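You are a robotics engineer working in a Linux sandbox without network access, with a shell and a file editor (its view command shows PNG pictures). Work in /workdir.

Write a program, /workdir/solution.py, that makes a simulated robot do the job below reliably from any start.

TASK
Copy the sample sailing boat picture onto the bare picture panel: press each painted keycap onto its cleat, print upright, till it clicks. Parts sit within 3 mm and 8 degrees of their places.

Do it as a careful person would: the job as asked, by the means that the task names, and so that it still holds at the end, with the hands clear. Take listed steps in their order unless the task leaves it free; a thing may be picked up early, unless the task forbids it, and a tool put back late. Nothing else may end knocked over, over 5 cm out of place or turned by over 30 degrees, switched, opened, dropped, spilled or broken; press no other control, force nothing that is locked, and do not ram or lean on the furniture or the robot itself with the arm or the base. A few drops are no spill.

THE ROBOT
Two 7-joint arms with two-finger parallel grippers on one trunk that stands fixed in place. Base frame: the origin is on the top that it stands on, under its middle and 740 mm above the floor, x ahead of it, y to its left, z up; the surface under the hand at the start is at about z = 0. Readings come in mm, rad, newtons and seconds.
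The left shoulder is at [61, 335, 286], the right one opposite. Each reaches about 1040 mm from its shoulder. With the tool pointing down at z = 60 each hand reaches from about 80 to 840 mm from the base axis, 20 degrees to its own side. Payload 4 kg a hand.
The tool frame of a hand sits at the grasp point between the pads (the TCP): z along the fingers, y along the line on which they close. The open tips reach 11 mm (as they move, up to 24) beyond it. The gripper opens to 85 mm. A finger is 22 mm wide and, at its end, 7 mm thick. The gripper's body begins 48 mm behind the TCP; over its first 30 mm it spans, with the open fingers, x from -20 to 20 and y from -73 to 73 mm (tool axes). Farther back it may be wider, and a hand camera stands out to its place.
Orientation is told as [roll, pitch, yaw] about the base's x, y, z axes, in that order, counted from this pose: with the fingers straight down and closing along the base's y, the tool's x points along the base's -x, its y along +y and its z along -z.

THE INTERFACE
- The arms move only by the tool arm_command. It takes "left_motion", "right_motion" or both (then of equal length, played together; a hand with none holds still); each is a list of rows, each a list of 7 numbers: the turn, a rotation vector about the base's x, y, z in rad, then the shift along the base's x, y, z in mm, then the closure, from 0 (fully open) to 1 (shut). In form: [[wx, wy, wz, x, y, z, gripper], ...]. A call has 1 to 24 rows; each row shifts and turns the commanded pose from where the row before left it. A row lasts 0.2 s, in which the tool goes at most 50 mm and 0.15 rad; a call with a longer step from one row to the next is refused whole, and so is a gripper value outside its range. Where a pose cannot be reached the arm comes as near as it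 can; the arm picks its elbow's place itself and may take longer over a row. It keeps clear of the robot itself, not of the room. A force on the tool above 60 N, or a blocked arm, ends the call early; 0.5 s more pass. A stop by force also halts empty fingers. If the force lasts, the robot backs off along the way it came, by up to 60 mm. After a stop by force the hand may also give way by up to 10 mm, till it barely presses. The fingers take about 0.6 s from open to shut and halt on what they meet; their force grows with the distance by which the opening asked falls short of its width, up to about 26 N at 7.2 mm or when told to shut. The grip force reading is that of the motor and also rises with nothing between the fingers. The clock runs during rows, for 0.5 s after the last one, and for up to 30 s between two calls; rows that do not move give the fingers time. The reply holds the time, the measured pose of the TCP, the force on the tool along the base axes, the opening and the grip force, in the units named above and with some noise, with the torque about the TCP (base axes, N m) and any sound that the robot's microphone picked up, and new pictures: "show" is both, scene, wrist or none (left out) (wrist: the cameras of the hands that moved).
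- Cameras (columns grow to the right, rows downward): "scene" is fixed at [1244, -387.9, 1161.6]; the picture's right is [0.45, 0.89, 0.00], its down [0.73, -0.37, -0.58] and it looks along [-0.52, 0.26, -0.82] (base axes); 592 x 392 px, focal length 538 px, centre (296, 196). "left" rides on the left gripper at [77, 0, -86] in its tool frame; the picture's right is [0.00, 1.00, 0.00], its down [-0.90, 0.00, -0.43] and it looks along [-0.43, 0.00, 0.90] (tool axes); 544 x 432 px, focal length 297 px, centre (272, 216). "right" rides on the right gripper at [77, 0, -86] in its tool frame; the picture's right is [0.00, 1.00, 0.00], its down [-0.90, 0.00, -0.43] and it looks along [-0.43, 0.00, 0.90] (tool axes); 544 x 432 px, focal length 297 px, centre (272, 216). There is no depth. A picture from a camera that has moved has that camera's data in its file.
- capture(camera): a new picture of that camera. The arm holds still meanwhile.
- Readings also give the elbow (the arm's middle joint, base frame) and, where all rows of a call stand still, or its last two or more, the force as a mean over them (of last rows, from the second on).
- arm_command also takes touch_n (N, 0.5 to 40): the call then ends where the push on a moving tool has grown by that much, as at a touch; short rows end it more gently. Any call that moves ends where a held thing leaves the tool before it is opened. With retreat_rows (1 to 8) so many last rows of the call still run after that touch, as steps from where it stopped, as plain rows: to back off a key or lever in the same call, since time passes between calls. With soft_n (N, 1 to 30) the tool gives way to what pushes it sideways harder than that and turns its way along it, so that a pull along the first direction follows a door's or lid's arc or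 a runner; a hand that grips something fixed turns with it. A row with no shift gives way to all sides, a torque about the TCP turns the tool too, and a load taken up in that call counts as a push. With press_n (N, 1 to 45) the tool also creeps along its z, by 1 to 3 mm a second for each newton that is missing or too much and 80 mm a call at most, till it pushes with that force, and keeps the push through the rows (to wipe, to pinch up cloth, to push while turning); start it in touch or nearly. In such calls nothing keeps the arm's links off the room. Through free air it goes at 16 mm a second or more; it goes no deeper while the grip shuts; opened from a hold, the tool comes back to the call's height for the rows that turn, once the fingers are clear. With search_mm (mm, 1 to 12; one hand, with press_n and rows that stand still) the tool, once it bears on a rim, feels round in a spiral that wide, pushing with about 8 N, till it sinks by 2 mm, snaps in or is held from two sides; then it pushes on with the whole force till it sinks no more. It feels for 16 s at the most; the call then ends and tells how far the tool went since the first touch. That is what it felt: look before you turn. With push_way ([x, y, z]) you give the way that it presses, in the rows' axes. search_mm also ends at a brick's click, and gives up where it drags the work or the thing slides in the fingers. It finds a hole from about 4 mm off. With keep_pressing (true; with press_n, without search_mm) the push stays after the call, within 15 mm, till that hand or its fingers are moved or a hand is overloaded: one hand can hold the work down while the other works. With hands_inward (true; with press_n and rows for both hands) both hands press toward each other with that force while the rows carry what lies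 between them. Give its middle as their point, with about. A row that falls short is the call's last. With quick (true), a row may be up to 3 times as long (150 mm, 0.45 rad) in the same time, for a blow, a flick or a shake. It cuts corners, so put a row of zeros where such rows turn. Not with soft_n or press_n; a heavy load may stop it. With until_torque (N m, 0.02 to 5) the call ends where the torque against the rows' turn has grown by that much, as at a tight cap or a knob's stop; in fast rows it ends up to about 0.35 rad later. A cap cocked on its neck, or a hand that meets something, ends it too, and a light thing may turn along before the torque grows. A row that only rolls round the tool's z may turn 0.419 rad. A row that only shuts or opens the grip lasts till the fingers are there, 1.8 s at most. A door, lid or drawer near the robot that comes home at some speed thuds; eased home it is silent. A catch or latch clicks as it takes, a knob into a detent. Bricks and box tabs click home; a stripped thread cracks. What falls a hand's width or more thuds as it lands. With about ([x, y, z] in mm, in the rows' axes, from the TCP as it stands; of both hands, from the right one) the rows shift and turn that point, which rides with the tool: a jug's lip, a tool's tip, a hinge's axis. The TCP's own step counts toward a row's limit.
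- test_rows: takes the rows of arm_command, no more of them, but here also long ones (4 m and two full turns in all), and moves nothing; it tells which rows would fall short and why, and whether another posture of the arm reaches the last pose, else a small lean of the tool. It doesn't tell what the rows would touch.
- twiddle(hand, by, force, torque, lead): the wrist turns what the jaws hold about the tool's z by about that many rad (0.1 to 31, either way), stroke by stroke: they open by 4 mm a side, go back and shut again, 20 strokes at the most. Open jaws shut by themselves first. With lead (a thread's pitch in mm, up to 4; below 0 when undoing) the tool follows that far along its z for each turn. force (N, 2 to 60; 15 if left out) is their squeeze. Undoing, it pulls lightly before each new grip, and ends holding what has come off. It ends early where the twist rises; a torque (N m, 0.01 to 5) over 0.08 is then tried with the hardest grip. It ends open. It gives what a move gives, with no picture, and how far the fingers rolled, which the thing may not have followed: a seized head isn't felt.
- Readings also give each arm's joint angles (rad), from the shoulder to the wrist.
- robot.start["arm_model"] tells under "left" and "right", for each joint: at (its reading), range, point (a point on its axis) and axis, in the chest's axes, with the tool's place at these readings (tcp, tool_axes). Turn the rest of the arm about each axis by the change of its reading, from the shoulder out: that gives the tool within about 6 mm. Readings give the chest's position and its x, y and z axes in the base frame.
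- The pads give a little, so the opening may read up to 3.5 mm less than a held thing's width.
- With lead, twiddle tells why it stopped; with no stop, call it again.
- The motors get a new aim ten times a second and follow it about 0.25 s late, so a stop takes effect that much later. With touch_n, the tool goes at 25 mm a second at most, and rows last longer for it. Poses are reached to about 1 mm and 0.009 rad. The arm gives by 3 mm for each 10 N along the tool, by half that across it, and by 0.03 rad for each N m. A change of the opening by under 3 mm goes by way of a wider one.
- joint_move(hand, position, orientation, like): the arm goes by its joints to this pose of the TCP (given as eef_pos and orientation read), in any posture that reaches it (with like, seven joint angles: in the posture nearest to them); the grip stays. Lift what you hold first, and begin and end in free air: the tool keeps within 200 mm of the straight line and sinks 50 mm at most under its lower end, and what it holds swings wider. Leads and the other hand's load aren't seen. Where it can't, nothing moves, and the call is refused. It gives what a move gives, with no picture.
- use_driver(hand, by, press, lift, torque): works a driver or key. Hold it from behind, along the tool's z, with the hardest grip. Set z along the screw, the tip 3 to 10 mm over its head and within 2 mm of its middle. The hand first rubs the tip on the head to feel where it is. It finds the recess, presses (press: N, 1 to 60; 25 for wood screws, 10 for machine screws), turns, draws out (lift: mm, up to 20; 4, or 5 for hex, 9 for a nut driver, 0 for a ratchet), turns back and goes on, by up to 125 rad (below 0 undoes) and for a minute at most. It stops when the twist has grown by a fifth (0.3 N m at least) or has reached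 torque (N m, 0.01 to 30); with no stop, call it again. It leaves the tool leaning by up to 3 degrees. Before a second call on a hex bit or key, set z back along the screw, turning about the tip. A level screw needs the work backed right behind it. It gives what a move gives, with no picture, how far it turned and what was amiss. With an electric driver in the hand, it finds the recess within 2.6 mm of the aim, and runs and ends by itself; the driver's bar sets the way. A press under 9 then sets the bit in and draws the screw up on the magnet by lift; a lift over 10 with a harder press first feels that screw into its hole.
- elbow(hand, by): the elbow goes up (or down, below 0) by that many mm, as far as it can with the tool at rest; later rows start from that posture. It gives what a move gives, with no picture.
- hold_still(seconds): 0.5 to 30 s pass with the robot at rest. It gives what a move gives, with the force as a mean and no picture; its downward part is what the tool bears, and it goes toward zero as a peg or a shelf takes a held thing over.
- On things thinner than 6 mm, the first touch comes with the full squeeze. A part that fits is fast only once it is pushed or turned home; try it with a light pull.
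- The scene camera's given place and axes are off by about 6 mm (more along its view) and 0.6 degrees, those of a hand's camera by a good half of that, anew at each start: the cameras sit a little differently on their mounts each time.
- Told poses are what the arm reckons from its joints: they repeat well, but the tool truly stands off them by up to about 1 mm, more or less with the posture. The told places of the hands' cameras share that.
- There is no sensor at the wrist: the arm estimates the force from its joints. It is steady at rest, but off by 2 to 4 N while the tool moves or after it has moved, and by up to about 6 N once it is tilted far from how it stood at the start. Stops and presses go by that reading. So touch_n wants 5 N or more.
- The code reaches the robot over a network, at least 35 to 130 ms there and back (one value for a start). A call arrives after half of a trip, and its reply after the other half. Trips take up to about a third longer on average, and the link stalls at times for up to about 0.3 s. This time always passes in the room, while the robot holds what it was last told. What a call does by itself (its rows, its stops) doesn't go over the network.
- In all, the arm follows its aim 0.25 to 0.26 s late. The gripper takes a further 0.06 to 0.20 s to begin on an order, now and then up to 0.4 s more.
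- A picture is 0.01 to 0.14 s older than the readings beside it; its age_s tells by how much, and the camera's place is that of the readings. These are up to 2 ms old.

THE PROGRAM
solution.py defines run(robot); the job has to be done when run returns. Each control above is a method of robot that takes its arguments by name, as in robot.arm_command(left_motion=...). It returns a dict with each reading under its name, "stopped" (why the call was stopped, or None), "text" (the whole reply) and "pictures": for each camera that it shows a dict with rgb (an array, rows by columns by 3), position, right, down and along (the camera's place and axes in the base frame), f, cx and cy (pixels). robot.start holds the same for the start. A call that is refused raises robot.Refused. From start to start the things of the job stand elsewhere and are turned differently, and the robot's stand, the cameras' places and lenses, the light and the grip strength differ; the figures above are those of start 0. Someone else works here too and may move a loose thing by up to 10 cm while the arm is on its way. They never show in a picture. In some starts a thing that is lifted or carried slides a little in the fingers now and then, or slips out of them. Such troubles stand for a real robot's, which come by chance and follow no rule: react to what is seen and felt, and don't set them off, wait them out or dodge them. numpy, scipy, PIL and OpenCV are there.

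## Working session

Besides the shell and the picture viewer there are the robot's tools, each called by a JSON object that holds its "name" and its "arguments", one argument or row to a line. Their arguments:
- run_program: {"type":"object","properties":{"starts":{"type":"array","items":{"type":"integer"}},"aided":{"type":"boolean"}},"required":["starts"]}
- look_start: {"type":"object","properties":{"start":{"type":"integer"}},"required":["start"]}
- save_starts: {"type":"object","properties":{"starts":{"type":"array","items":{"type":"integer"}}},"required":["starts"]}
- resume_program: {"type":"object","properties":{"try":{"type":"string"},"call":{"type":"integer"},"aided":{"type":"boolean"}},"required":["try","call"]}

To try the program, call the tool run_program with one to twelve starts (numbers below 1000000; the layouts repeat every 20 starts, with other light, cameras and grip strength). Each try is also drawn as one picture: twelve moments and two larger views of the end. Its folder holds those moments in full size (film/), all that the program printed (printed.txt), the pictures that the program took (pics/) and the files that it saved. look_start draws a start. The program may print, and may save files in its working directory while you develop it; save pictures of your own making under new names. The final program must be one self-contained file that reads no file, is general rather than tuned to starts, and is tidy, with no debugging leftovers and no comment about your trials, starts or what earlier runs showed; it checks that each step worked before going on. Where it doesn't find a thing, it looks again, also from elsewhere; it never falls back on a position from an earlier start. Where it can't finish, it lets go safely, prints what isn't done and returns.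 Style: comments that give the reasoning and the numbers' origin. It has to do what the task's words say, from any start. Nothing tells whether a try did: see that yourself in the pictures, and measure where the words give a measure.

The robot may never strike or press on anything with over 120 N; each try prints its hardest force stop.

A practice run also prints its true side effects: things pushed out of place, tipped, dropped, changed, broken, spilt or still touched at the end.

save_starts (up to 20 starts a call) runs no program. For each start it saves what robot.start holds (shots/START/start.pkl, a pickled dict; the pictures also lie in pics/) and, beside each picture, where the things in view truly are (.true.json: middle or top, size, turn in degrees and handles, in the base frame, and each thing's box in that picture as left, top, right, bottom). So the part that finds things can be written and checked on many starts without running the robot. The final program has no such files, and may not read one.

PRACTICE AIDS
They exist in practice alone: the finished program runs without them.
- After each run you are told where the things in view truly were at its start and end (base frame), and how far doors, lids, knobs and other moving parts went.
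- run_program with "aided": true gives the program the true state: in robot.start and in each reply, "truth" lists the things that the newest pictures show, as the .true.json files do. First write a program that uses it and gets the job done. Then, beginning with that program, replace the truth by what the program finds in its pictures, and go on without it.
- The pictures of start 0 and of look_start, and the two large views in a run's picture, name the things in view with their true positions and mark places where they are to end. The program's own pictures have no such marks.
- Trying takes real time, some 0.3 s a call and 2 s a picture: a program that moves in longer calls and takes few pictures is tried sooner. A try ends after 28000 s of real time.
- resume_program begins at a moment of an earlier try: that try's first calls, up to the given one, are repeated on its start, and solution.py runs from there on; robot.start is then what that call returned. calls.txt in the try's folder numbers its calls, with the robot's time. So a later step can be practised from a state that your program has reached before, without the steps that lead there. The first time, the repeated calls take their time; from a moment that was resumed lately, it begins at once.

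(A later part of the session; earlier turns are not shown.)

```bash
cd /workdir && ls && wc -l src/*.py && ls runs | tail -20
```

```text
build.sh
calls.py
col.pkl
collect.py
dev.py
devlog.py
e1.py
ed.py
few.py
fit0.pkl
fit4.pkl
jm.py
kin0.py
lib0.py
m.png
m0.png
m1.py
m4.png
mont.py
o0.txt
o1.txt
pics
rect.py
runs
shots
solution.py
src
start0
survey.py
t1.py
t10.py
t11.py
t2.py
t3.py
t4.py
t5.py
t6.py
t7.py
t8.py
t9.py
  166 src/10_base.py
  197 src/20_view.py
   52 src/25_search.py
  114 src/30_panel.py
  240 src/40_caps.py
  280 src/50_arm.py
   85 src/55_hold.py
  242 src/60_bench.py
  123 src/70_stock.py
  318 src/80_job.py
 1817 total
004_start0
005_start15
006_start3
007_start1
007_start13
007_start14
007_start16
007_start7
007_start8
011_start0
011_start1
011_start15
011_start3
011_start7
011_start8
```

```bash
cd /workdir && cat src/10_base.py src/20_view.py src/25_search.py
```

```text
"""Copy the sailing boat: find every painted keycap and click it onto its cleat.

Lengths are in mm and angles in rad, in the robot's base frame unless said otherwise.
"""
import itertools
from collections import Counter, namedtuple
from functools import cache, cached_property

import cv2
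import numpy as np
from scipy.spatial.transform import Rotation

# ---------------------------------------------------------------------------------------------
# The things of the job, as measured on them
# ---------------------------------------------------------------------------------------------

UNIT = 19.05                    # keyboard pitch; a keycap is a number of units long, less a gap
CAP_GAP = 1.05
CAP_WIDTH = UNIT - CAP_GAP
CAP_HEIGHT = 13.0
CAP_TAPER = 2.3                 # each side leans in by 10 degrees

Kind = namedtuple("Kind", "name paint units legend em")       # em: the size of its type
BACK = Kind("blue Back", "blue", 2, "Back", 10.8)
SHIFT = Kind("brown Shift", "brown", 2.75, "Shift", 10.8)
SPACE = Kind("brown space bar", "brown", 6.25, "", 0)
KEY_X = Kind("brown X", "brown", 1, "X", 12.2)
ENTER = Kind("white Enter", "white", 2, "Enter", 10.4)
KEY_W = Kind("white W", "white", 1, "W", 11.7)
CAPS = Kind("red Caps", "red", 2, "Caps", 8.8)
KEY_R = Kind("red R", "red", 1, "R", 12.2)
TAB = Kind("green Tab", "green", 1.5, "Tab", 10.7)
KINDS = (BACK, SHIFT, SPACE, KEY_X, ENTER, KEY_W, CAPS, KEY_R, TAB)

# The boat as the sample shows it, from the waves up to the flag: each keycap with the distance
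# of its middle from the mast. The rows are evenly spaced and centred on the panel.
ROW_PITCH = 29.0
BOAT = (
    ((BACK, -57.1), (BACK, 0), (BACK, 57.1)),
    ((SHIFT, -26.7), (SHIFT, 26.7)),
    ((KEY_X, -70.0), (SPACE, 0), (KEY_X, 70.0)),
    ((KEY_R, -54.2), (CAPS, -24.7), (ENTER, 24.7), (ENTER, 63.7)),
    ((CAPS, -24.7), (ENTER, 24.7), (KEY_W, 54.2)),
    ((KEY_R, -15.2), (ENTER, 24.7)),
    ((KEY_W, 15.2),),
    ((TAB, 19.9),),
)
Slot = namedtuple("Slot", "kind x y")
SLOTS = tuple(Slot(kind, x, (row - 3.5) * ROW_PITCH)
              for row, caps in enumerate(BOAT) for kind, x in caps)

BOARD_SIZE = np.array([800.0, 320.0, 9.0])      # the grey work board on the table
PANEL_SIZE = np.array([230.0, 276.0, 22.0])     # up to the orange face
FACE_Z = BOARD_SIZE[2] + PANEL_SIZE[2]
FRAME_WIDTH, FRAME_HEIGHT = 10.0, 6.0           # the dark rim on that face
CLEAT_INSET, CLEAT_HEIGHT, CLEAT_CHAMFER = 3.0, 6.0, 1.2


# ---------------------------------------------------------------------------------------------
# Geometry
# ---------------------------------------------------------------------------------------------

UP = np.array([0.0, 0.0, 1.0])


def turn(vector):
    """Rotation matrix (or a stack of them) of a rotation vector."""
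    return Rotation.from_rotvec(vector).as_matrix()


def about_x(angle):
    c, s = np.cos(angle), np.sin(angle)
    return np.array([[1, 0, 0], [0, c, -s], [0, s, c]])


def about_y(angle):
    c, s = np.cos(angle), np.sin(angle)
    return np.array([[c, 0, s], [0, 1, 0], [-s, 0, c]])


def about_z(angle):
    c, s = np.cos(angle), np.sin(angle)
    return np.array([[c, -s, 0], [s, c, 0], [0, 0, 1]])


def angle_between(axes_a, axes_b):
    return np.arccos(np.clip((np.sum(axes_a * axes_b) - 1) / 2, -1, 1))


def wrap(angle):
    return (angle + np.pi) % (2 * np.pi) - np.pi


def length(vector):
    return float(np.linalg.norm(vector))


class Pose:
    """A frame: its origin and, as the columns of a matrix, its axes."""

    def __init__(self, origin, axes=np.eye(3)):
        self.origin = np.array(origin, float)
        self.axes = np.array(axes, float)

    def __matmul__(self, other):
        return Pose(self.outer(other.origin), self.axes @ other.axes)

    def inverse(self):
        return Pose(-self.origin @ self.axes, self.axes.T)

    def outer(self, points):
        return np.asarray(points, float) @ self.axes.T + self.origin

    def inner(self, points):
        return (np.asarray(points, float) - self.origin) @ self.axes

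    def shifted(self, shift):
        return Pose(self.origin + shift, self.axes)

    def near(self, other, distance, angle):
        return length(self.origin - other.origin) < distance and angle_between(self.axes, other.axes) < angle

    @property
    def yaw(self):
        return np.arctan2(self.axes[1, 0], self.axes[0, 0])

    @property
    def tilt(self):
        return np.arccos(np.clip(self.axes[2, 2], -1, 1))


def level(x, y, z, yaw):
    return Pose([x, y, z], about_z(yaw))


def rectangle(half_x, half_y, z):
    return np.array([[-half_x, -half_y, z], [half_x, -half_y, z],
                     [half_x, half_y, z], [-half_x, half_y, z]])


def cap_half(kind):
    return np.array([kind.units * UNIT - CAP_GAP, CAP_WIDTH, CAP_HEIGHT]) / 2


def cap_corners(kind):
    """A keycap about its middle: x runs along the print, y to its head and z out of it."""
    x, y, z = cap_half(kind)
    return np.vstack([rectangle(x, y, -z), rectangle(x - CAP_TAPER, y - CAP_TAPER, z)])


def cleat_corners(slot):
    """A cleat in the panel's frame, whose origin is the middle of the orange face.

    Its lowest mm is left out: that takes on the face's colour, so a camera misses it.
    """
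    x, y = cap_half(slot.kind)[:2] - CLEAT_INSET
    return np.vstack([rectangle(x, y, 1.0), rectangle(x, y, CLEAT_HEIGHT - CLEAT_CHAMFER),
                      rectangle(x - CLEAT_CHAMFER, y - CLEAT_CHAMFER, CLEAT_HEIGHT)]
                     ) + [slot.x, slot.y, 0]


def seat(slot):
    """Pose of a keycap that is home on its cleat, in the panel's frame."""
    return Pose([slot.x, slot.y, CAP_HEIGHT / 2])


# ---------------------------------------------------------------------------------------------
# Pictures
# ---------------------------------------------------------------------------------------------

FINGER_ROW = 244                # the fingers fill a hand camera's picture from this row down
PALM_ROW = 406                  # and between them the gripper's body does from this one
FINGER_DEPTH = 132.0            # distance of the fingertips along that camera's axis


def sample(image, pixels):
    """Bilinear values of an image at pixel places of any shape (..., 2)."""
    grid = pixels.reshape(-1, pixels.shape[-2], 2).astype(np.float32)
    values = cv2.remap(image, grid, None, cv2.INTER_LINEAR, borderMode=cv2.BORDER_REPLICATE)
    return values.reshape(pixels.shape[:-1] + image.shape[2:])


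def ramp(values, low, high):
    return np.clip((values - low) / (high - low), 0, 1)


class Calibration:
    """What has been learnt about a camera. All its views share this, so it corrects them all."""

    def __init__(self):
        self.mount = np.zeros(6)    # shift and turn off its told place, in its own axes
        self.grey = np.zeros(2)     # the redness and blueness with which it shows the board


class View:
    """A picture with its camera; for a hand camera, with the opening of the fingers in it."""

    def __init__(self, picture, calibration, opening=None):
        self.rgb = np.ascontiguousarray(picture["rgb"], np.uint8)
        self.told = Pose(picture["position"],
                         np.column_stack([picture[k] for k in ("right", "down", "along")]))
        self.focal = picture["f"]
        self.centre = np.array([picture["cx"], picture["cy"]]) - 0.5    # as an array index
        self.mount, self.grey = calibration.mount, calibration.grey
        self.opening = opening
        self.known = np.zeros(self.rgb.shape[:2], np.uint8)

    @property
    def camera(self):
        return self.told @ Pose(self.mount[:3], turn(self.mount[3:]))

    def project(self, points):
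        local = self.camera.inner(points)
        return self.centre + self.focal * local[..., :2] / np.maximum(local[..., 2:], 1.0)

    def on_plane(self, pixels, z):
        """Where the rays of these pixels meet the height z."""
        camera = self.camera
        flat = (np.asarray(pixels, float) - self.centre) / self.focal
        rays = flat @ camera.axes[:, :2].T + camera.axes[:, 2]
        return camera.origin + rays * (z - camera.origin[2]) / np.minimum(rays[..., 2:], -1e-3)

    def shows(self, pixels, margin=2):
        """Which pixels lie in the picture and are not covered by the camera's own hand."""
        u, v = pixels[..., 0], pixels[..., 1]
        height, width = self.rgb.shape[:2]
        inside = (u > margin) & (u < width - 1 - margin) & (v > margin) & (v < height - 5 - margin)
        if self.opening is None:
            return inside
        between = self.focal * (self.opening / 2 - 1) / FINGER_DEPTH - margin
        middle = self.centre[0] - self.focal * self.mount[0] / FINGER_DEPTH
        top = FINGER_ROW - self.focal * self.mount[1] / FINGER_DEPTH - margin
        aside = np.abs(u - middle)
        # Outward of each finger its linkage falls away at about 30 degrees.
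        return inside & np.where(aside < between, v < PALM_ROW - margin,
                                 v < top + 0.55 * np.maximum(aside - between - 45, 0))

    @cached_property
    def yellowness(self):
        """Green less blue: high on the orange face, middling on the table, low on all else."""
        rgb = self.rgb.astype(np.float32)
        return cv2.GaussianBlur(rgb[..., 1] - rgb[..., 2], (0, 0), 0.7)

    @cached_property
    def tones(self):
        """Brightness, redness and blueness as logarithms, so that shade changes only the first."""
        red, green, blue = cv2.split(np.log(cv2.GaussianBlur(self.rgb + np.float32(10), (0, 0), 0.7)))
        return (red + green + blue) / 3, red - green, blue - green

    @cached_property
    def paints(self):
        """For each paint, how much each pixel looks like it, from 0 to 1.

        Against the board, (redness, blueness) is (0.04, -0.1) on the table, (-0.07, 0.07) on white,
        (0.22, -0.14) on brown, (0.8, 0) on red, (-0.35, 0.6) on blue and (-0.6, -0.4) on green.
        """
        red, blue = self.tones[1] - float(self.grey[0]), self.tones[2] - float(self.grey[1])
        likeness = {
            "blue": ramp(blue, 0.15, 0.3),
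            "green": ramp(red + blue, -0.12, -0.35) * ramp(red, -0.08, -0.2),
            "red": ramp(red + 0.5 * blue, 0.22, 0.42),
            "brown": (ramp(red + 0.6 * blue, 0.03, 0.09) * ramp(red, 0.48, 0.36)
                      * ramp(np.abs(blue + 0.11), 0.31, 0.21)),
            "white": ramp(blue - red, 0.015, 0.09) * ramp(blue, 0.25, 0.16) * ramp(red, -0.25, -0.16)}
        covered = (self.known > 0) | ~self.shows(np.dstack(np.indices(red.shape)[::-1]), 0)
        return {paint: np.where(covered, np.minimum(image, 0.4), image)
                for paint, image in likeness.items()}

    @cached_property
    def creases(self):
        """Products (uu, uv, vv) of the picture's slopes, scaled to 1 on the crest of a clear edge."""
        products = 0
        for tone, weight in zip(self.tones, (1, 1.5, 1.5)):
            u, v = (cv2.Sobel(tone, -1, *order, scale=weight / 8) for order in ((1, 0), (0, 1)))
            products = products + np.dstack([u * u, u * v, v * v])
        crest = cv2.dilate(products[..., 0] + products[..., 2], np.ones((5, 5), np.uint8))
        return products / (crest + 0.025 ** 2)[..., None]       # wood grain slopes less than that

    def mark_known(self, corners):
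        """Note where a known convex thing shows, so that it isn't taken for a loose keycap."""
        ahead = corners[self.camera.inner(corners)[:, 2] > 5]
        if len(ahead) > 2:
            cv2.fillConvexPoly(self.known, cv2.convexHull(self.project(ahead).round().astype(np.int32)), 1)


Edges = namedtuple("Edges", "points normals found share")


def find_outlines(view, pose, solids, reach):
    """Look for the outlines of convex solids on yellower ground, within reach pixels.

    Gives points on the solids, the outline's normals there, the pixels where the edge truly
    is, and the share of the visible outline that was found.
    """
    points, normals = [], []
    for corners in solids:
        pixels = view.project(pose.outer(corners))
        hull = cv2.convexHull(pixels.astype(np.float32), returnPoints=False)[:, 0]
        for a, b in zip(hull, np.roll(hull, -1)):
            along = pixels[b] - pixels[a]
            count = min(int(length(along) / 4) - 1, 150)
            if count > 0:
                steps = (np.arange(count)[:, None] + 1) / (count + 1)
                points.append(corners[a] + steps * (corners[b] - corners[a]))
                normals.append(np.tile([along[1], -along[0]], (count, 1)) / length(along))
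    if not points:
        return None
    points, normals = np.vstack(points), np.vstack(normals)
    pixels = view.project(pose.outer(points))
    seen = view.shows(pixels, reach + 2)
    if seen.sum() < 10:
        return None
    points, normals, pixels = points[seen], normals[seen], pixels[seen]
    offsets = np.arange(-reach - 1.5, reach + 1.6, 0.5)
    profiles = sample(view.yellowness, pixels[:, None] + offsets[:, None] * normals[:, None])
    rise = profiles[:, 4:] - profiles[:, :-4]
    peak = 1 + np.argmax(rise[:, 1:-1], axis=1)
    before, at, after = (rise[np.arange(len(rise)), peak + k] for k in (-1, 0, 1))
    good = (at > 6) & (at >= before) & (at >= after)        # the grain stays under 6 levels
    # The vertex of the parabola through the three values places the edge within a pixel.
    offset = offsets[peak + 2] + 0.25 * (after - before) / np.maximum(2 * at - before - after, 1e-3)
    found = pixels + offset[:, None] * normals
    return Edges(points[good], normals[good], found[good], good.mean())


def fit_outlines(views, pose, solids, reaches, calibrate=False):
    """Slide and turn a thing till its outlines match the views, each round within less reach.

    With calibrate, the mount of the views' camera is fitted too. Gives the pose and the share
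    of the outlines that then lies within a pixel of an edge.
    """
    mount = views[0].mount
    # What is known beforehand: nothing of the pose; of the mount, that it is near the told one.
    # Neighbouring edge points err together, so they count as if 3 pixels uncertain.
    prior = 3.0 / np.array([1e3, 1e3, 10, 4, 4, 5, 0.006, 0.006, 0.006])[:9 if calibrate else 3]
    values = np.r_[pose.origin[:2], pose.yaw, mount][:len(prior)]
    expected = np.r_[values[:3], np.zeros(6)][:len(prior)]

    def apply(trial):
        if calibrate:
            mount[:] = trial[3:]
        return level(trial[0], trial[1], pose.origin[2], trial[2])

    def misses(trial):
        thing = apply(trial)
        return np.concatenate([np.sum((view.project(thing.outer(e.points)) - e.found) * e.normals, 1)
                               for view, e in edges])

    for reach in reaches:
        edges = [(view, find_outlines(view, apply(values), solids, reach)) for view in views]
        edges = [(view, e) for view, e in edges if e and len(e.points) >= 10]
        if not edges:
            return pose, 0.0
        for _ in range(4):      # Gauss-Newton, with less weight on points that stray
            miss = misses(values)
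            slopes = np.array([misses(values + 1e-4 * unit) - miss for unit in np.eye(len(values))]) / 1e-4
            weighted = slopes / (1 + (miss / (0.3 * reach)) ** 2)
            values = values - np.linalg.solve(weighted @ slopes.T + np.diag(prior ** 2),
                                              weighted @ miss + prior ** 2 * (values - expected))
    close = np.mean(np.abs(misses(values)) < 1.0)
    return apply(values), close * np.mean([e.share for _, e in edges])


def project_many(view, origins, axes, points):
    """Pixels (poses, points, 2) of a thing's points for a whole batch of poses."""
    camera = view.camera
    turned = (axes.transpose(0, 2, 1) @ camera.axes).astype(np.float32)
    local = points.astype(np.float32) @ turned + camera.inner(origins).astype(np.float32)[:, None]
    scale = np.float32(view.focal) / np.maximum(local[..., 2:], 1)
    return local[..., :2] * scale + view.centre.astype(np.float32)


def correlation(values, pattern, weights, noise):
    """Weighted correlation of each row of values with a pattern; noise damps flat rows."""
    weights = weights.astype(np.float32)
    weights /= np.maximum(weights.sum(1, keepdims=True), 1e-6)
    values = values - np.sum(values * weights, 1, keepdims=True)
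    pattern = pattern - np.sum(pattern * weights, 1, keepdims=True)
    return np.sum(weights * values * pattern, 1) / np.sqrt(
        (np.sum(weights * values ** 2, 1) + noise ** 2) * (np.sum(weights * pattern ** 2, 1) + 1e-3))


def climb(score, pose, spread, rounds, count=80):
    """Climb from a pose to the best one nearby by an evolution strategy.

    score rates a batch of (origins, axes). spread is the first scatter of the shift and of the
    turn; it then takes the shape of the good steps, which lets it follow narrow ridges.
    """
    random = np.random.default_rng(0)
    spread = np.asarray(spread, float)
    weights = np.log(count // 5 + 0.5) - np.log(np.arange(count // 5) + 1)
    weights /= weights.sum()
    mean, shape = np.zeros(6), np.eye(6)
    best, best_value = pose, -np.inf
    for _ in range(rounds):
        steps = random.standard_normal((count, 6)) @ np.linalg.cholesky(shape).T
        steps[0] = 0
        changes = (mean + steps) * spread
        origins, axes = pose.origin + changes[:, :3], turn(changes[:, 3:]) @ pose.axes
        values = score(origins, axes)
        order = np.argsort(-values)[:len(weights)]
        if values[order[0]] > best_value:
            best, best_value = Pose(origins[order[0]], axes[order[0]]), float(values[order[0]])
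        mean += weights @ steps[order]
        shape = 0.35 * shape + 0.65 * (steps[order].T * weights) @ steps[order]
    return best, best_value


def rate(score, poses):
    """Scores of a list of poses, in batches to bound the memory used."""
    origins, axes = np.array([p.origin for p in poses]), np.array([p.axes for p in poses])
    return np.concatenate([score(origins[i:i + 200], axes[i:i + 200])
                           for i in range(0, len(poses), 200)])
```

```bash
cd /workdir && cat src/30_panel.py src/40_caps.py
```

```text
# ---------------------------------------------------------------------------------------------
# Finding the panel, the sample and the board
# ---------------------------------------------------------------------------------------------

SAMPLE_SLOPE = np.radians(60)   # the sample is a like panel that leans back on an easel
SAMPLE_Z = 155.0                # height of the middle of its face
MAST = rectangle(2.0, 72.0, 0) + [0, 38.0, 0]       # painted on the face


def box_corners(half):
    return np.array(list(itertools.product((-1, 1), repeat=3))) * half


def frame_bars():
    """The four bars of the panel's rim as (middle, half size) in the panel's frame."""
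    x, y = PANEL_SIZE[:2] / 2
    w, h = FRAME_WIDTH / 2, FRAME_HEIGHT / 2
    return ([(np.array([s * (x - w), 0, h]), np.array([w, y, h])) for s in (-1, 1)]
            + [(np.array([0, s * (y - w), h]), np.array([x, w, h])) for s in (-1, 1)])


def pattern_score(views, points, pattern):
    """Rates poses of a thing by how well the yellowness at its points follows a pattern."""
    def score(origins, axes):
        total = weight = 0
        for view in views:
            pixels = project_many(view, origins, axes, points)
            seen = view.shows(pixels)
            total += seen.mean(1) * correlation(sample(view.yellowness, pixels), pattern, seen, 5.0)
            weight += seen.mean(1)
        return total / np.maximum(weight, 0.3)      # a glimpse of a corner proves little

    return score


def panel_score(views, filled):
    """Rates poses of a panel, with keycaps on the filled slots, by where it should be orange."""
    random = np.random.default_rng(0)
    points = np.c_[random.uniform(-1, 1, (2500, 2)) * (PANEL_SIZE[:2] / 2 + 2), np.zeros(2500)]
    pattern = np.ones(len(points), np.float32)
    patches = [(middle, half, FRAME_HEIGHT) for middle, half in frame_bars()]
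    patches.append((MAST.mean(0), np.ptp(MAST, axis=0) / 2, 0))
    for slot in SLOTS:
        inset, height = (0, CAP_HEIGHT / 2) if slot in filled else (CLEAT_INSET, CLEAT_HEIGHT / 2)
        patches.append((seat(slot).origin, cap_half(slot.kind) - inset, height))
    for middle, half, height in patches:
        covered = np.all(np.abs(points - middle)[:, :2] < half[:2], axis=1)
        points[covered, 2], pattern[covered] = height, 0
    pattern[np.any(np.abs(points[:, :2]) > PANEL_SIZE[:2] / 2, axis=1)] = 0
    return pattern_score(views, points, pattern)


def orange_patches(view):
    """Outlines of the large orange patches of a picture, in pixels."""
    hue, saturation, value = cv2.split(cv2.cvtColor(view.rgb, cv2.COLOR_RGB2HSV))
    orange = ((hue > 10) & (hue < 28) & (saturation > 130) & (value > 70)).astype(np.uint8)
    orange = cv2.morphologyEx(orange, cv2.MORPH_OPEN, np.ones((3, 3), np.uint8))
    outlines, _ = cv2.findContours(orange, cv2.RETR_EXTERNAL, cv2.CHAIN_APPROX_SIMPLE)
    largest = sorted(outlines, key=cv2.contourArea, reverse=True)[:3]
    return [outline[:, 0] for outline in largest if cv2.contourArea(outline) > 600]


def spot_panel(views, filled):
    """Rough pose of the panel with no guess to start from, and its rating."""
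    guesses = []
    for view in views:
        for outline in orange_patches(view):
            flat = view.on_plane(outline, FACE_Z)[:, :2].astype(np.float32)
            (x, y), size, degrees = cv2.minAreaRect(flat)
            if max(size) < 1.15 * PANEL_SIZE[1]:        # the sample, laid flat so, is far longer
                # A part may be hidden, so the patch's middle need not be the panel's.
                shifts = range(-45, 46, 15)
                guesses += [level(x + dx, y + dy, FACE_Z, np.radians(degrees + 90 * quarter))
                            for dx in shifts for dy in shifts for quarter in range(2)]
    if not guesses:
        return None, 0.0
    score = panel_score(views, filled)
    best = guesses[np.argmax(rate(score, guesses))]
    # The outline is the same after half a turn; only the cleats tell the two apart.
    return max((climb(score, best @ level(0, 0, 0, yaw), [8, 8, 0, 0, 0, 0.05], 9, 60)
                for yaw in (0, np.pi)), key=lambda result: result[1])


def spot_sample(view, side):
    """Pose of the sample, which stands along the wall and faces the table, and its rating."""
    facing = about_z(np.pi * (side < 0)) @ about_x(SAMPLE_SLOPE)
    guesses = [Pose([x, side * y, SAMPLE_Z], facing)
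               for x in range(340, 720, 12) for y in range(240, 410, 12)]
    score = panel_score([view], SLOTS)
    return climb(score, guesses[np.argmax(rate(score, guesses))], [8, 8, 0, 0, 0, 0.05], 9, 60)


def panel_solids(filled):
    return ([seat(slot).outer(cap_corners(slot.kind)) if slot in filled else cleat_corners(slot)
             for slot in SLOTS] + [MAST])


def spot_board(views, panel, side):
    """Pose of the board's top, from its border: it is less yellow than the table around it."""
    half = BOARD_SIZE[:2] / 2
    flat = np.random.default_rng(0).uniform(-1, 1, (5000, 2)) * (half + 30)
    beyond = np.max(np.abs(flat) - half, axis=1)
    # The panel and the sample hide the middle of the border on the wall's side.
    used = (beyond > -30) & ((np.abs(flat[:, 0]) > 200) | (flat[:, 1] < 0))
    points = np.c_[flat, -BOARD_SIZE[2] * (beyond > 0)][used]
    pattern = (beyond[used] > 0).astype(np.float32)
    score = pattern_score(views, points, pattern)
    guesses = [level(panel.origin[0] + dx, panel.origin[1] + dy, BOARD_SIZE[2], np.pi * (side < 0))
               for dx in range(-140, 141, 20) for dy in range(-100, 101, 20)]
    board, rating = climb(score, guesses[np.argmax(rate(score, guesses))], [8, 8, 0, 0, 0, 0.03], 8, 50)
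    solid = np.vstack([rectangle(*half, 0), rectangle(*half, -BOARD_SIZE[2])])
    return fit_outlines(views, board, [solid], (5, 3, 2))[0], rating


# ---------------------------------------------------------------------------------------------
# Finding keycaps
# ---------------------------------------------------------------------------------------------

# The bold type of the prints: each letter's width and strokes, in hundredths of an em.
LETTERS = {
    "B": (72, "14,0 14,63 45,63 56,57 56,46 45,37 14,37 47,36 60,27 60,14 48,6 14,6"),
    "C": (72, "62,53 52,62 35,64 18,56 11,35 18,13 35,5 52,7 63,18"),
    "E": (67, "56,63 14,63 14,6 57,6 | 14,35 52,35"),
    "R": (72, "14,0 14,69 14,63 46,63 59,56 59,41 46,32 14,32 | 42,32 62,0"),
    "S": (67, "54,55 45,63 24,64 13,55 15,43 50,31 57,20 48,6 22,5 10,15"),
    "T": (54, "7,63 54,63 | 30,63 30,0"),
    "W": (94, "6,73 26,0 47,69 68,0 88,73"),
    "X": (67, "7,75 62,-6 | 60,75 5,-6"),
    "a": (56, "12,41 17,48 34,48 42,38 43,6 50,4 | 42,29 20,28 10,18 12,7 24,4 41,16"),
    "b": (61, "14,0 14,69 | 15,38 26,48 42,47 50,34 50,18 42,5 26,4 15,14"),
    "c": (56, "45,40 38,48 22,48 11,36 11,16 22,4 38,4 46,13"),
    "e": (56, "11,28 46,28 42,43 29,49 15,43 11,28 14,10 29,4 44,10"),
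    "f": (33, "16,0 16,62 22,67 28,67 | 7,48 27,48"),
    "h": (61, "14,0 14,69 | 15,34 28,48 42,47 48,36 48,0"),
    "i": (28, "14,0 14,47 | 14,67 14,68"),
    "k": (56, "14,0 14,69 | 44,49 17,24 | 28,30 48,0"),
    "n": (61, "14,0 14,47 | 15,34 28,48 42,47 48,36 48,0"),
    "p": (61, "14,-15 14,47 | 15,38 26,48 42,47 50,34 50,18 42,5 26,4 15,14"),
    "r": (39, "14,0 14,47 | 15,32 24,46 32,48"),
    "s": (56, "44,42 35,49 19,48 11,39 17,30 40,23 45,14 36,4 19,4 10,11"),
    "t": (33, "17,59 16,10 21,4 26,4 | 7,48 26,48"),
}
STROKE_WIDTH, LETTER_HEIGHT = 13, 69

# A keycap's faces (underside, top, four sides) and edges, by the numbers of its corners.
CAP_FACES = ((3, 2, 1, 0), (4, 5, 6, 7), (0, 1, 5, 4), (1, 2, 6, 5), (2, 3, 7, 6), (3, 0, 4, 7))
CAP_EDGES = np.array([pair for pair in itertools.combinations(range(8), 2)
                      if sum(set(pair) <= set(face) for face in CAP_FACES) == 2])
EDGE_FACES = np.array([[set(edge) <= set(face) for edge in CAP_EDGES] for face in CAP_FACES], int)
ON_ITS_SIDE = np.pi / 2 + np.arctan(CAP_TAPER / CAP_HEIGHT)
RESTING_TILTS = (0.0, ON_ITS_SIDE, np.pi)

Cap = namedtuple("Cap", "kind pose rating")
Blob = namedtuple("Blob", "paint pixel hull")


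def grid(us, vs):
    return np.array(list(itertools.product(us, vs)))


def print_pattern(kind):
    """Points on a keycap's top and how bright its print makes them."""
    canvas, left, baseline = np.zeros((200, 400), np.uint8), 60, 65
    for letter in kind.legend:
        width, strokes = LETTERS[letter]
        for stroke in strokes.split("|"):
            points = np.array([point.split(",") for point in stroke.split()], np.int32)
            cv2.polylines(canvas, [points + np.int32([left, baseline])], False, 255, STROKE_WIDTH - 1)
        left += width
    canvas[baseline + LETTER_HEIGHT:] = 0           # strokes end square, which tells X from X on its side
    if "p" not in kind.legend:
        canvas[:baseline] = 0
    x, y, width, height = cv2.boundingRect(canvas)
    reach = np.minimum(cap_half(kind)[:2] - CAP_TAPER - 0.8, [width * kind.em / 200 + 1.5, 5.5])
    step = 0.45 if len(kind.legend) == 1 else 0.7
    flat = grid(np.arange(-reach[0], reach[0], step), np.arange(-reach[1], reach[1], step))
    blurred = cv2.GaussianBlur(canvas / np.float32(255), (0, 0), 4)         # as a camera shows it
    ink = sample(blurred, flat * 100 / kind.em + [x + (width - 1) / 2, y + (height - 1) / 2])
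    return np.c_[flat, np.full(len(flat), CAP_HEIGHT / 2)], -ink if kind.paint == "white" else ink


@cache
class Likeness:
    """Rates how well poses of one kind of keycap explain a picture, in mm2 of evidence."""

    EDGE_STEPS = np.linspace(0.12, 0.88, 7, dtype=np.float32)[:, None]
    EDGE_WORTH = 2.5            # an edge counts as a strip of paint so many mm wide
    PRINT_WORTH = 2.5           # and a print as so many times its area

    def __init__(self, kind):
        self.kind, self.corners = kind, cap_corners(kind)
        skin, self.face_of, areas, normals = [], [], [], []
        for number, face in enumerate(CAP_FACES):
            a, b, c, d = self.corners[list(face)]
            counts = [int(np.clip(length(side) / 3, 4, 14)) for side in (b - a, d - a)]
            u, v = grid(*[(np.arange(n) + 0.5) / n for n in counts]).T[..., None]
            skin.append((1 - v) * (a + u * (b - a)) + v * (d + u * (c - d)))
            across = np.cross(c - a, d - b) / 2
            normals.append(across / length(across))
            areas += [length(across) / len(u)] * len(u)
            self.face_of += [number] * len(u)
        self.skin, self.areas, self.normals = np.vstack(skin), np.array(areas), np.array(normals)
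        self.middles = self.corners[np.array(CAP_FACES)].mean(1)
        x, y, z = cap_half(kind)
        flat = grid(np.linspace(0.8 - x, x - 0.8, 14), np.linspace(0.8 - y, y - 0.8, 12))
        rim = np.any(np.abs(flat) > [x - 2.5, y - 2.5], axis=1)
        # Patterns by face: the light rim round the hollow underside, and the print on top.
        self.patterns = [(np.c_[flat, np.full(len(flat), -z)], rim.astype(np.float32), 2 * x * y)]
        # How far white passes for the paint: by half where there may be glare, fully on the print.
        top = np.array(self.face_of) == 1
        self.pallor = 0.5 * top
        if kind.legend:
            points, ink = print_pattern(kind)
            self.patterns.append((points, ink, self.PRINT_WORTH * np.prod(np.ptp(points[:, :2], axis=0))))
            self.pallor[top & (np.abs(self.skin[:, 0]) < points[:, 0].max())] = 1

    def weigh(self, view, origins, axes, patterns=True):
        """The evidence for each pose, and the most that there could be."""
        eye = np.einsum("nij,ni->nj", axes, view.camera.origin - origins)[:, None] - self.middles
        facing = np.maximum(np.sum(eye * self.normals, 2) / np.linalg.norm(eye, axis=2), 0)

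        pixels = project_many(view, origins, axes, self.skin)
        paint = sample(view.paints[self.kind.paint], pixels) + self.pallor * sample(view.paints["white"], pixels)
        area = facing[:, self.face_of] * self.areas * view.shows(pixels)
        evidence, most = np.sum(area * (2 * np.minimum(paint, 1) - 1), 1), area.sum(1)

        ends = project_many(view, origins, axes, self.corners)[:, CAP_EDGES]
        along = ends[:, :, 1] - ends[:, :, 0]
        pixels = ends[:, :, :1] + self.EDGE_STEPS * along[:, :, None]
        span = np.linalg.norm(along, axis=2, keepdims=True) + 1e-6
        u, v = along[..., :1] / span, along[..., 1:] / span
        uu, uv, vv = np.moveaxis(sample(view.creases, pixels), -1, 0)
        faces_seen = ((facing > 0.05) @ EDGE_FACES)[..., None]
        millimetres = span * np.linalg.norm(eye[:, :1], axis=2, keepdims=True) / view.focal
        area = self.EDGE_WORTH * millimetres / len(self.EDGE_STEPS) * (faces_seen > 0) * view.shows(pixels)
        evidence += np.sum(area * (uu * v * v - 2 * uv * u * v + vv * u * u - 0.15), (1, 2))
        most += 0.85 * area.sum((1, 2))

        for face, (points, pattern, worth) in enumerate(self.patterns if patterns else ()):
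            if facing[:, face].any():
                pixels = project_many(view, origins, axes, points)
                seen = view.shows(pixels, 0)
                area = worth * facing[:, face] * seen.mean(1)
                evidence += area * (correlation(sample(view.tones[0], pixels), pattern, seen, 0.05) - 0.25)
                most += 0.75 * area
        return evidence, most

    def score(self, views, patterns=True):
        return lambda origins, axes: sum(self.weigh(view, origins, axes, patterns)[0] for view in views)

    def rating(self, view, pose):
        """The share of the possible evidence that one pose has; a mere glimpse rates low."""
        evidence, most = self.weigh(view, pose.origin[None], pose.axes[None])
        return float(evidence[0] / max(most[0], self.areas.sum() / 4))


def find_blobs(view):
    """Patches of paint, large enough to be a good part of a keycap."""
    blobs, coloured = [], np.zeros(view.rgb.shape[:2], np.uint8)
    for paint, likeness in view.paints.items():
        # White comes last, as the prints on the other paints are white too.
        mask = ((likeness > 0.6) & (coloured == 0)).astype(np.uint8)
        mask = cv2.morphologyEx(mask, cv2.MORPH_OPEN, np.ones((2, 2), np.uint8))
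        mask = cv2.morphologyEx(mask, cv2.MORPH_CLOSE, np.ones((5, 5), np.uint8))
        for outline in cv2.findContours(mask, cv2.RETR_EXTERNAL, cv2.CHAIN_APPROX_SIMPLE)[0]:
            hull = cv2.convexHull(outline)
            pixel = np.array(cv2.minAreaRect(hull)[0])
            scale = view.camera.inner(view.on_plane(pixel, CAP_HEIGHT))[2] / view.focal
            if cv2.contourArea(outline) > max(20, 45 / scale ** 2):
                blobs.append(Blob(paint, pixel, hull[:, 0]))
                cv2.fillConvexPoly(coloured, hull, 1)
                cv2.polylines(coloured, [hull], True, 1, 4)
    return blobs


def resting(kind, place, ground, yaw, tilt):
    """Pose of a keycap that lies on one of its faces on level ground."""
    axes = about_z(yaw) @ about_x(tilt)
    return Pose([place[0], place[1], ground - np.min(cap_corners(kind) @ axes[2])], axes)


def turned_alike(kind, pose):
    """The poses that give the same shape, but another way up of the print."""
    count = 4 if kind.units == 1 else 2
    return [pose @ level(0, 0, 0, 2 * np.pi * k / count) for k in range(count)]


def fit_cap(views, blob, ground):
    """The keycap that best explains a blob of the first view; ground gives heights under points."""
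    def best(results):
        return max(results, key=lambda result: result[1])

    def judged(kind, pose, value):
        """A pose that would topple off an edge, or that cuts into one, counts for less."""
        corners = pose.outer(cap_corners(kind) * (1 - 3 / cap_half(kind)))
        lowest = pose.outer(cap_corners(kind))[:, 2].min()
        under = ground(pose.origin + rectangle(3, 3, 0)).max()
        sound = under > lowest - 1 and ground(corners).max() < lowest + 1
        return pose, value if sound else value - 0.2 * abs(value), kind

    def read_print(kind, pose, spread):
        score = Likeness(kind).score(views)
        pose, _ = best(climb(score, guess, spread, 4, 30) for guess in turned_alike(kind, pose))
        return climb(score, pose, spread, 6, 40)

    places = [(z, views[0].on_plane(blob.pixel, z + 0.6 * CAP_HEIGHT)) for z in (0, BOARD_SIZE[2], FACE_Z)]
    places = [(z, place) for z, place in places if z in ground(place + rectangle(15, 15, 0))] or places
    rough = []
    for kind in (kind for kind in KINDS if kind.paint == blob.paint):
        score = Likeness(kind).score(views, patterns=False)
        slide = 1.0 + 0.06 * cap_half(kind)[0]
        for tilt, (z, place) in itertools.product(RESTING_TILTS, places):
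            guesses = [resting(kind, place + [dx, dy, 0], z, yaw, tilt)
                       for dx, dy in ((0, 0), (3, 0), (-3, 0), (0, 3), (0, -3))
                       for yaw in np.radians(np.arange(0, 360 if tilt == ON_ITS_SIDE else 180, 10))]
            guess = guesses[np.argmax(rate(score, guesses))]
            rough.append(judged(kind, *climb(score, guess, [slide, slide, 0, 0, 0, 0.08], 5, 40)))
    rough.sort(key=lambda result: -result[1])
    results = [judged(kind, *read_print(kind, pose, [0.5, 0.5, 0, 0, 0, 0.03])) for pose, _, kind in rough[:4]]
    for start, _, kind in rough[:3] if len(views) > 1 else ():
        # Two views also tell a keycap that leans on something. More freedom always fits a
        # little better, so such a pose has to win by a margin.
        score = Likeness(kind).score(views, patterns=False)
        pose, _ = climb(score, start, [1.5, 1.5, 2.5, 0.25, 0.25, 0.08], 12, 60)
        pose, value = read_print(kind, pose, [0.4, 0.4, 0.5, 0.04, 0.04, 0.02])
        results.append((pose, value - 0.08 * abs(value), kind))
    pose, _, kind = best(results)
    return Cap(kind, pose, min(Likeness(kind).rating(view, pose) for view in views))


def paint_share(view, kind, pose):
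    """How much of a keycap at this pose shows its paint; it bears a pose that is some mm off."""
    return float(np.mean(sample(view.paints[kind.paint], view.project(pose.outer(Likeness(kind).skin)))))


def fit_held(view, kind, tool, grip):
    """A held keycap's pose in the tool's frame, and its rating.

    Between the pads it can only slide and swing in their plane. One picture hardly tells a
    slide along the line of sight, so of poses that fit alike the least changed one wins.
    """
    likeness = Likeness(kind)

    def score(origins, axes):
        evidence, most = likeness.weigh(view, tool.outer(origins), tool.axes @ axes)
        swing = np.linalg.norm(axes - grip.axes, axis=(1, 2))
        return (evidence / np.maximum(most, 100) - 0.15 * swing
                - np.abs(origins - grip.origin) @ [0.005, 0, 0.02])

    grip, _ = max((climb(score, grip, np.array([1, 0.2, 0.7, 0, 0.04, 0]) * size, 10, 60)
                   for size in (1, 3)), key=lambda result: result[1])
    return Pose(grip.origin * [1, 0, 1], grip.axes), likeness.rating(view, tool @ grip)
```

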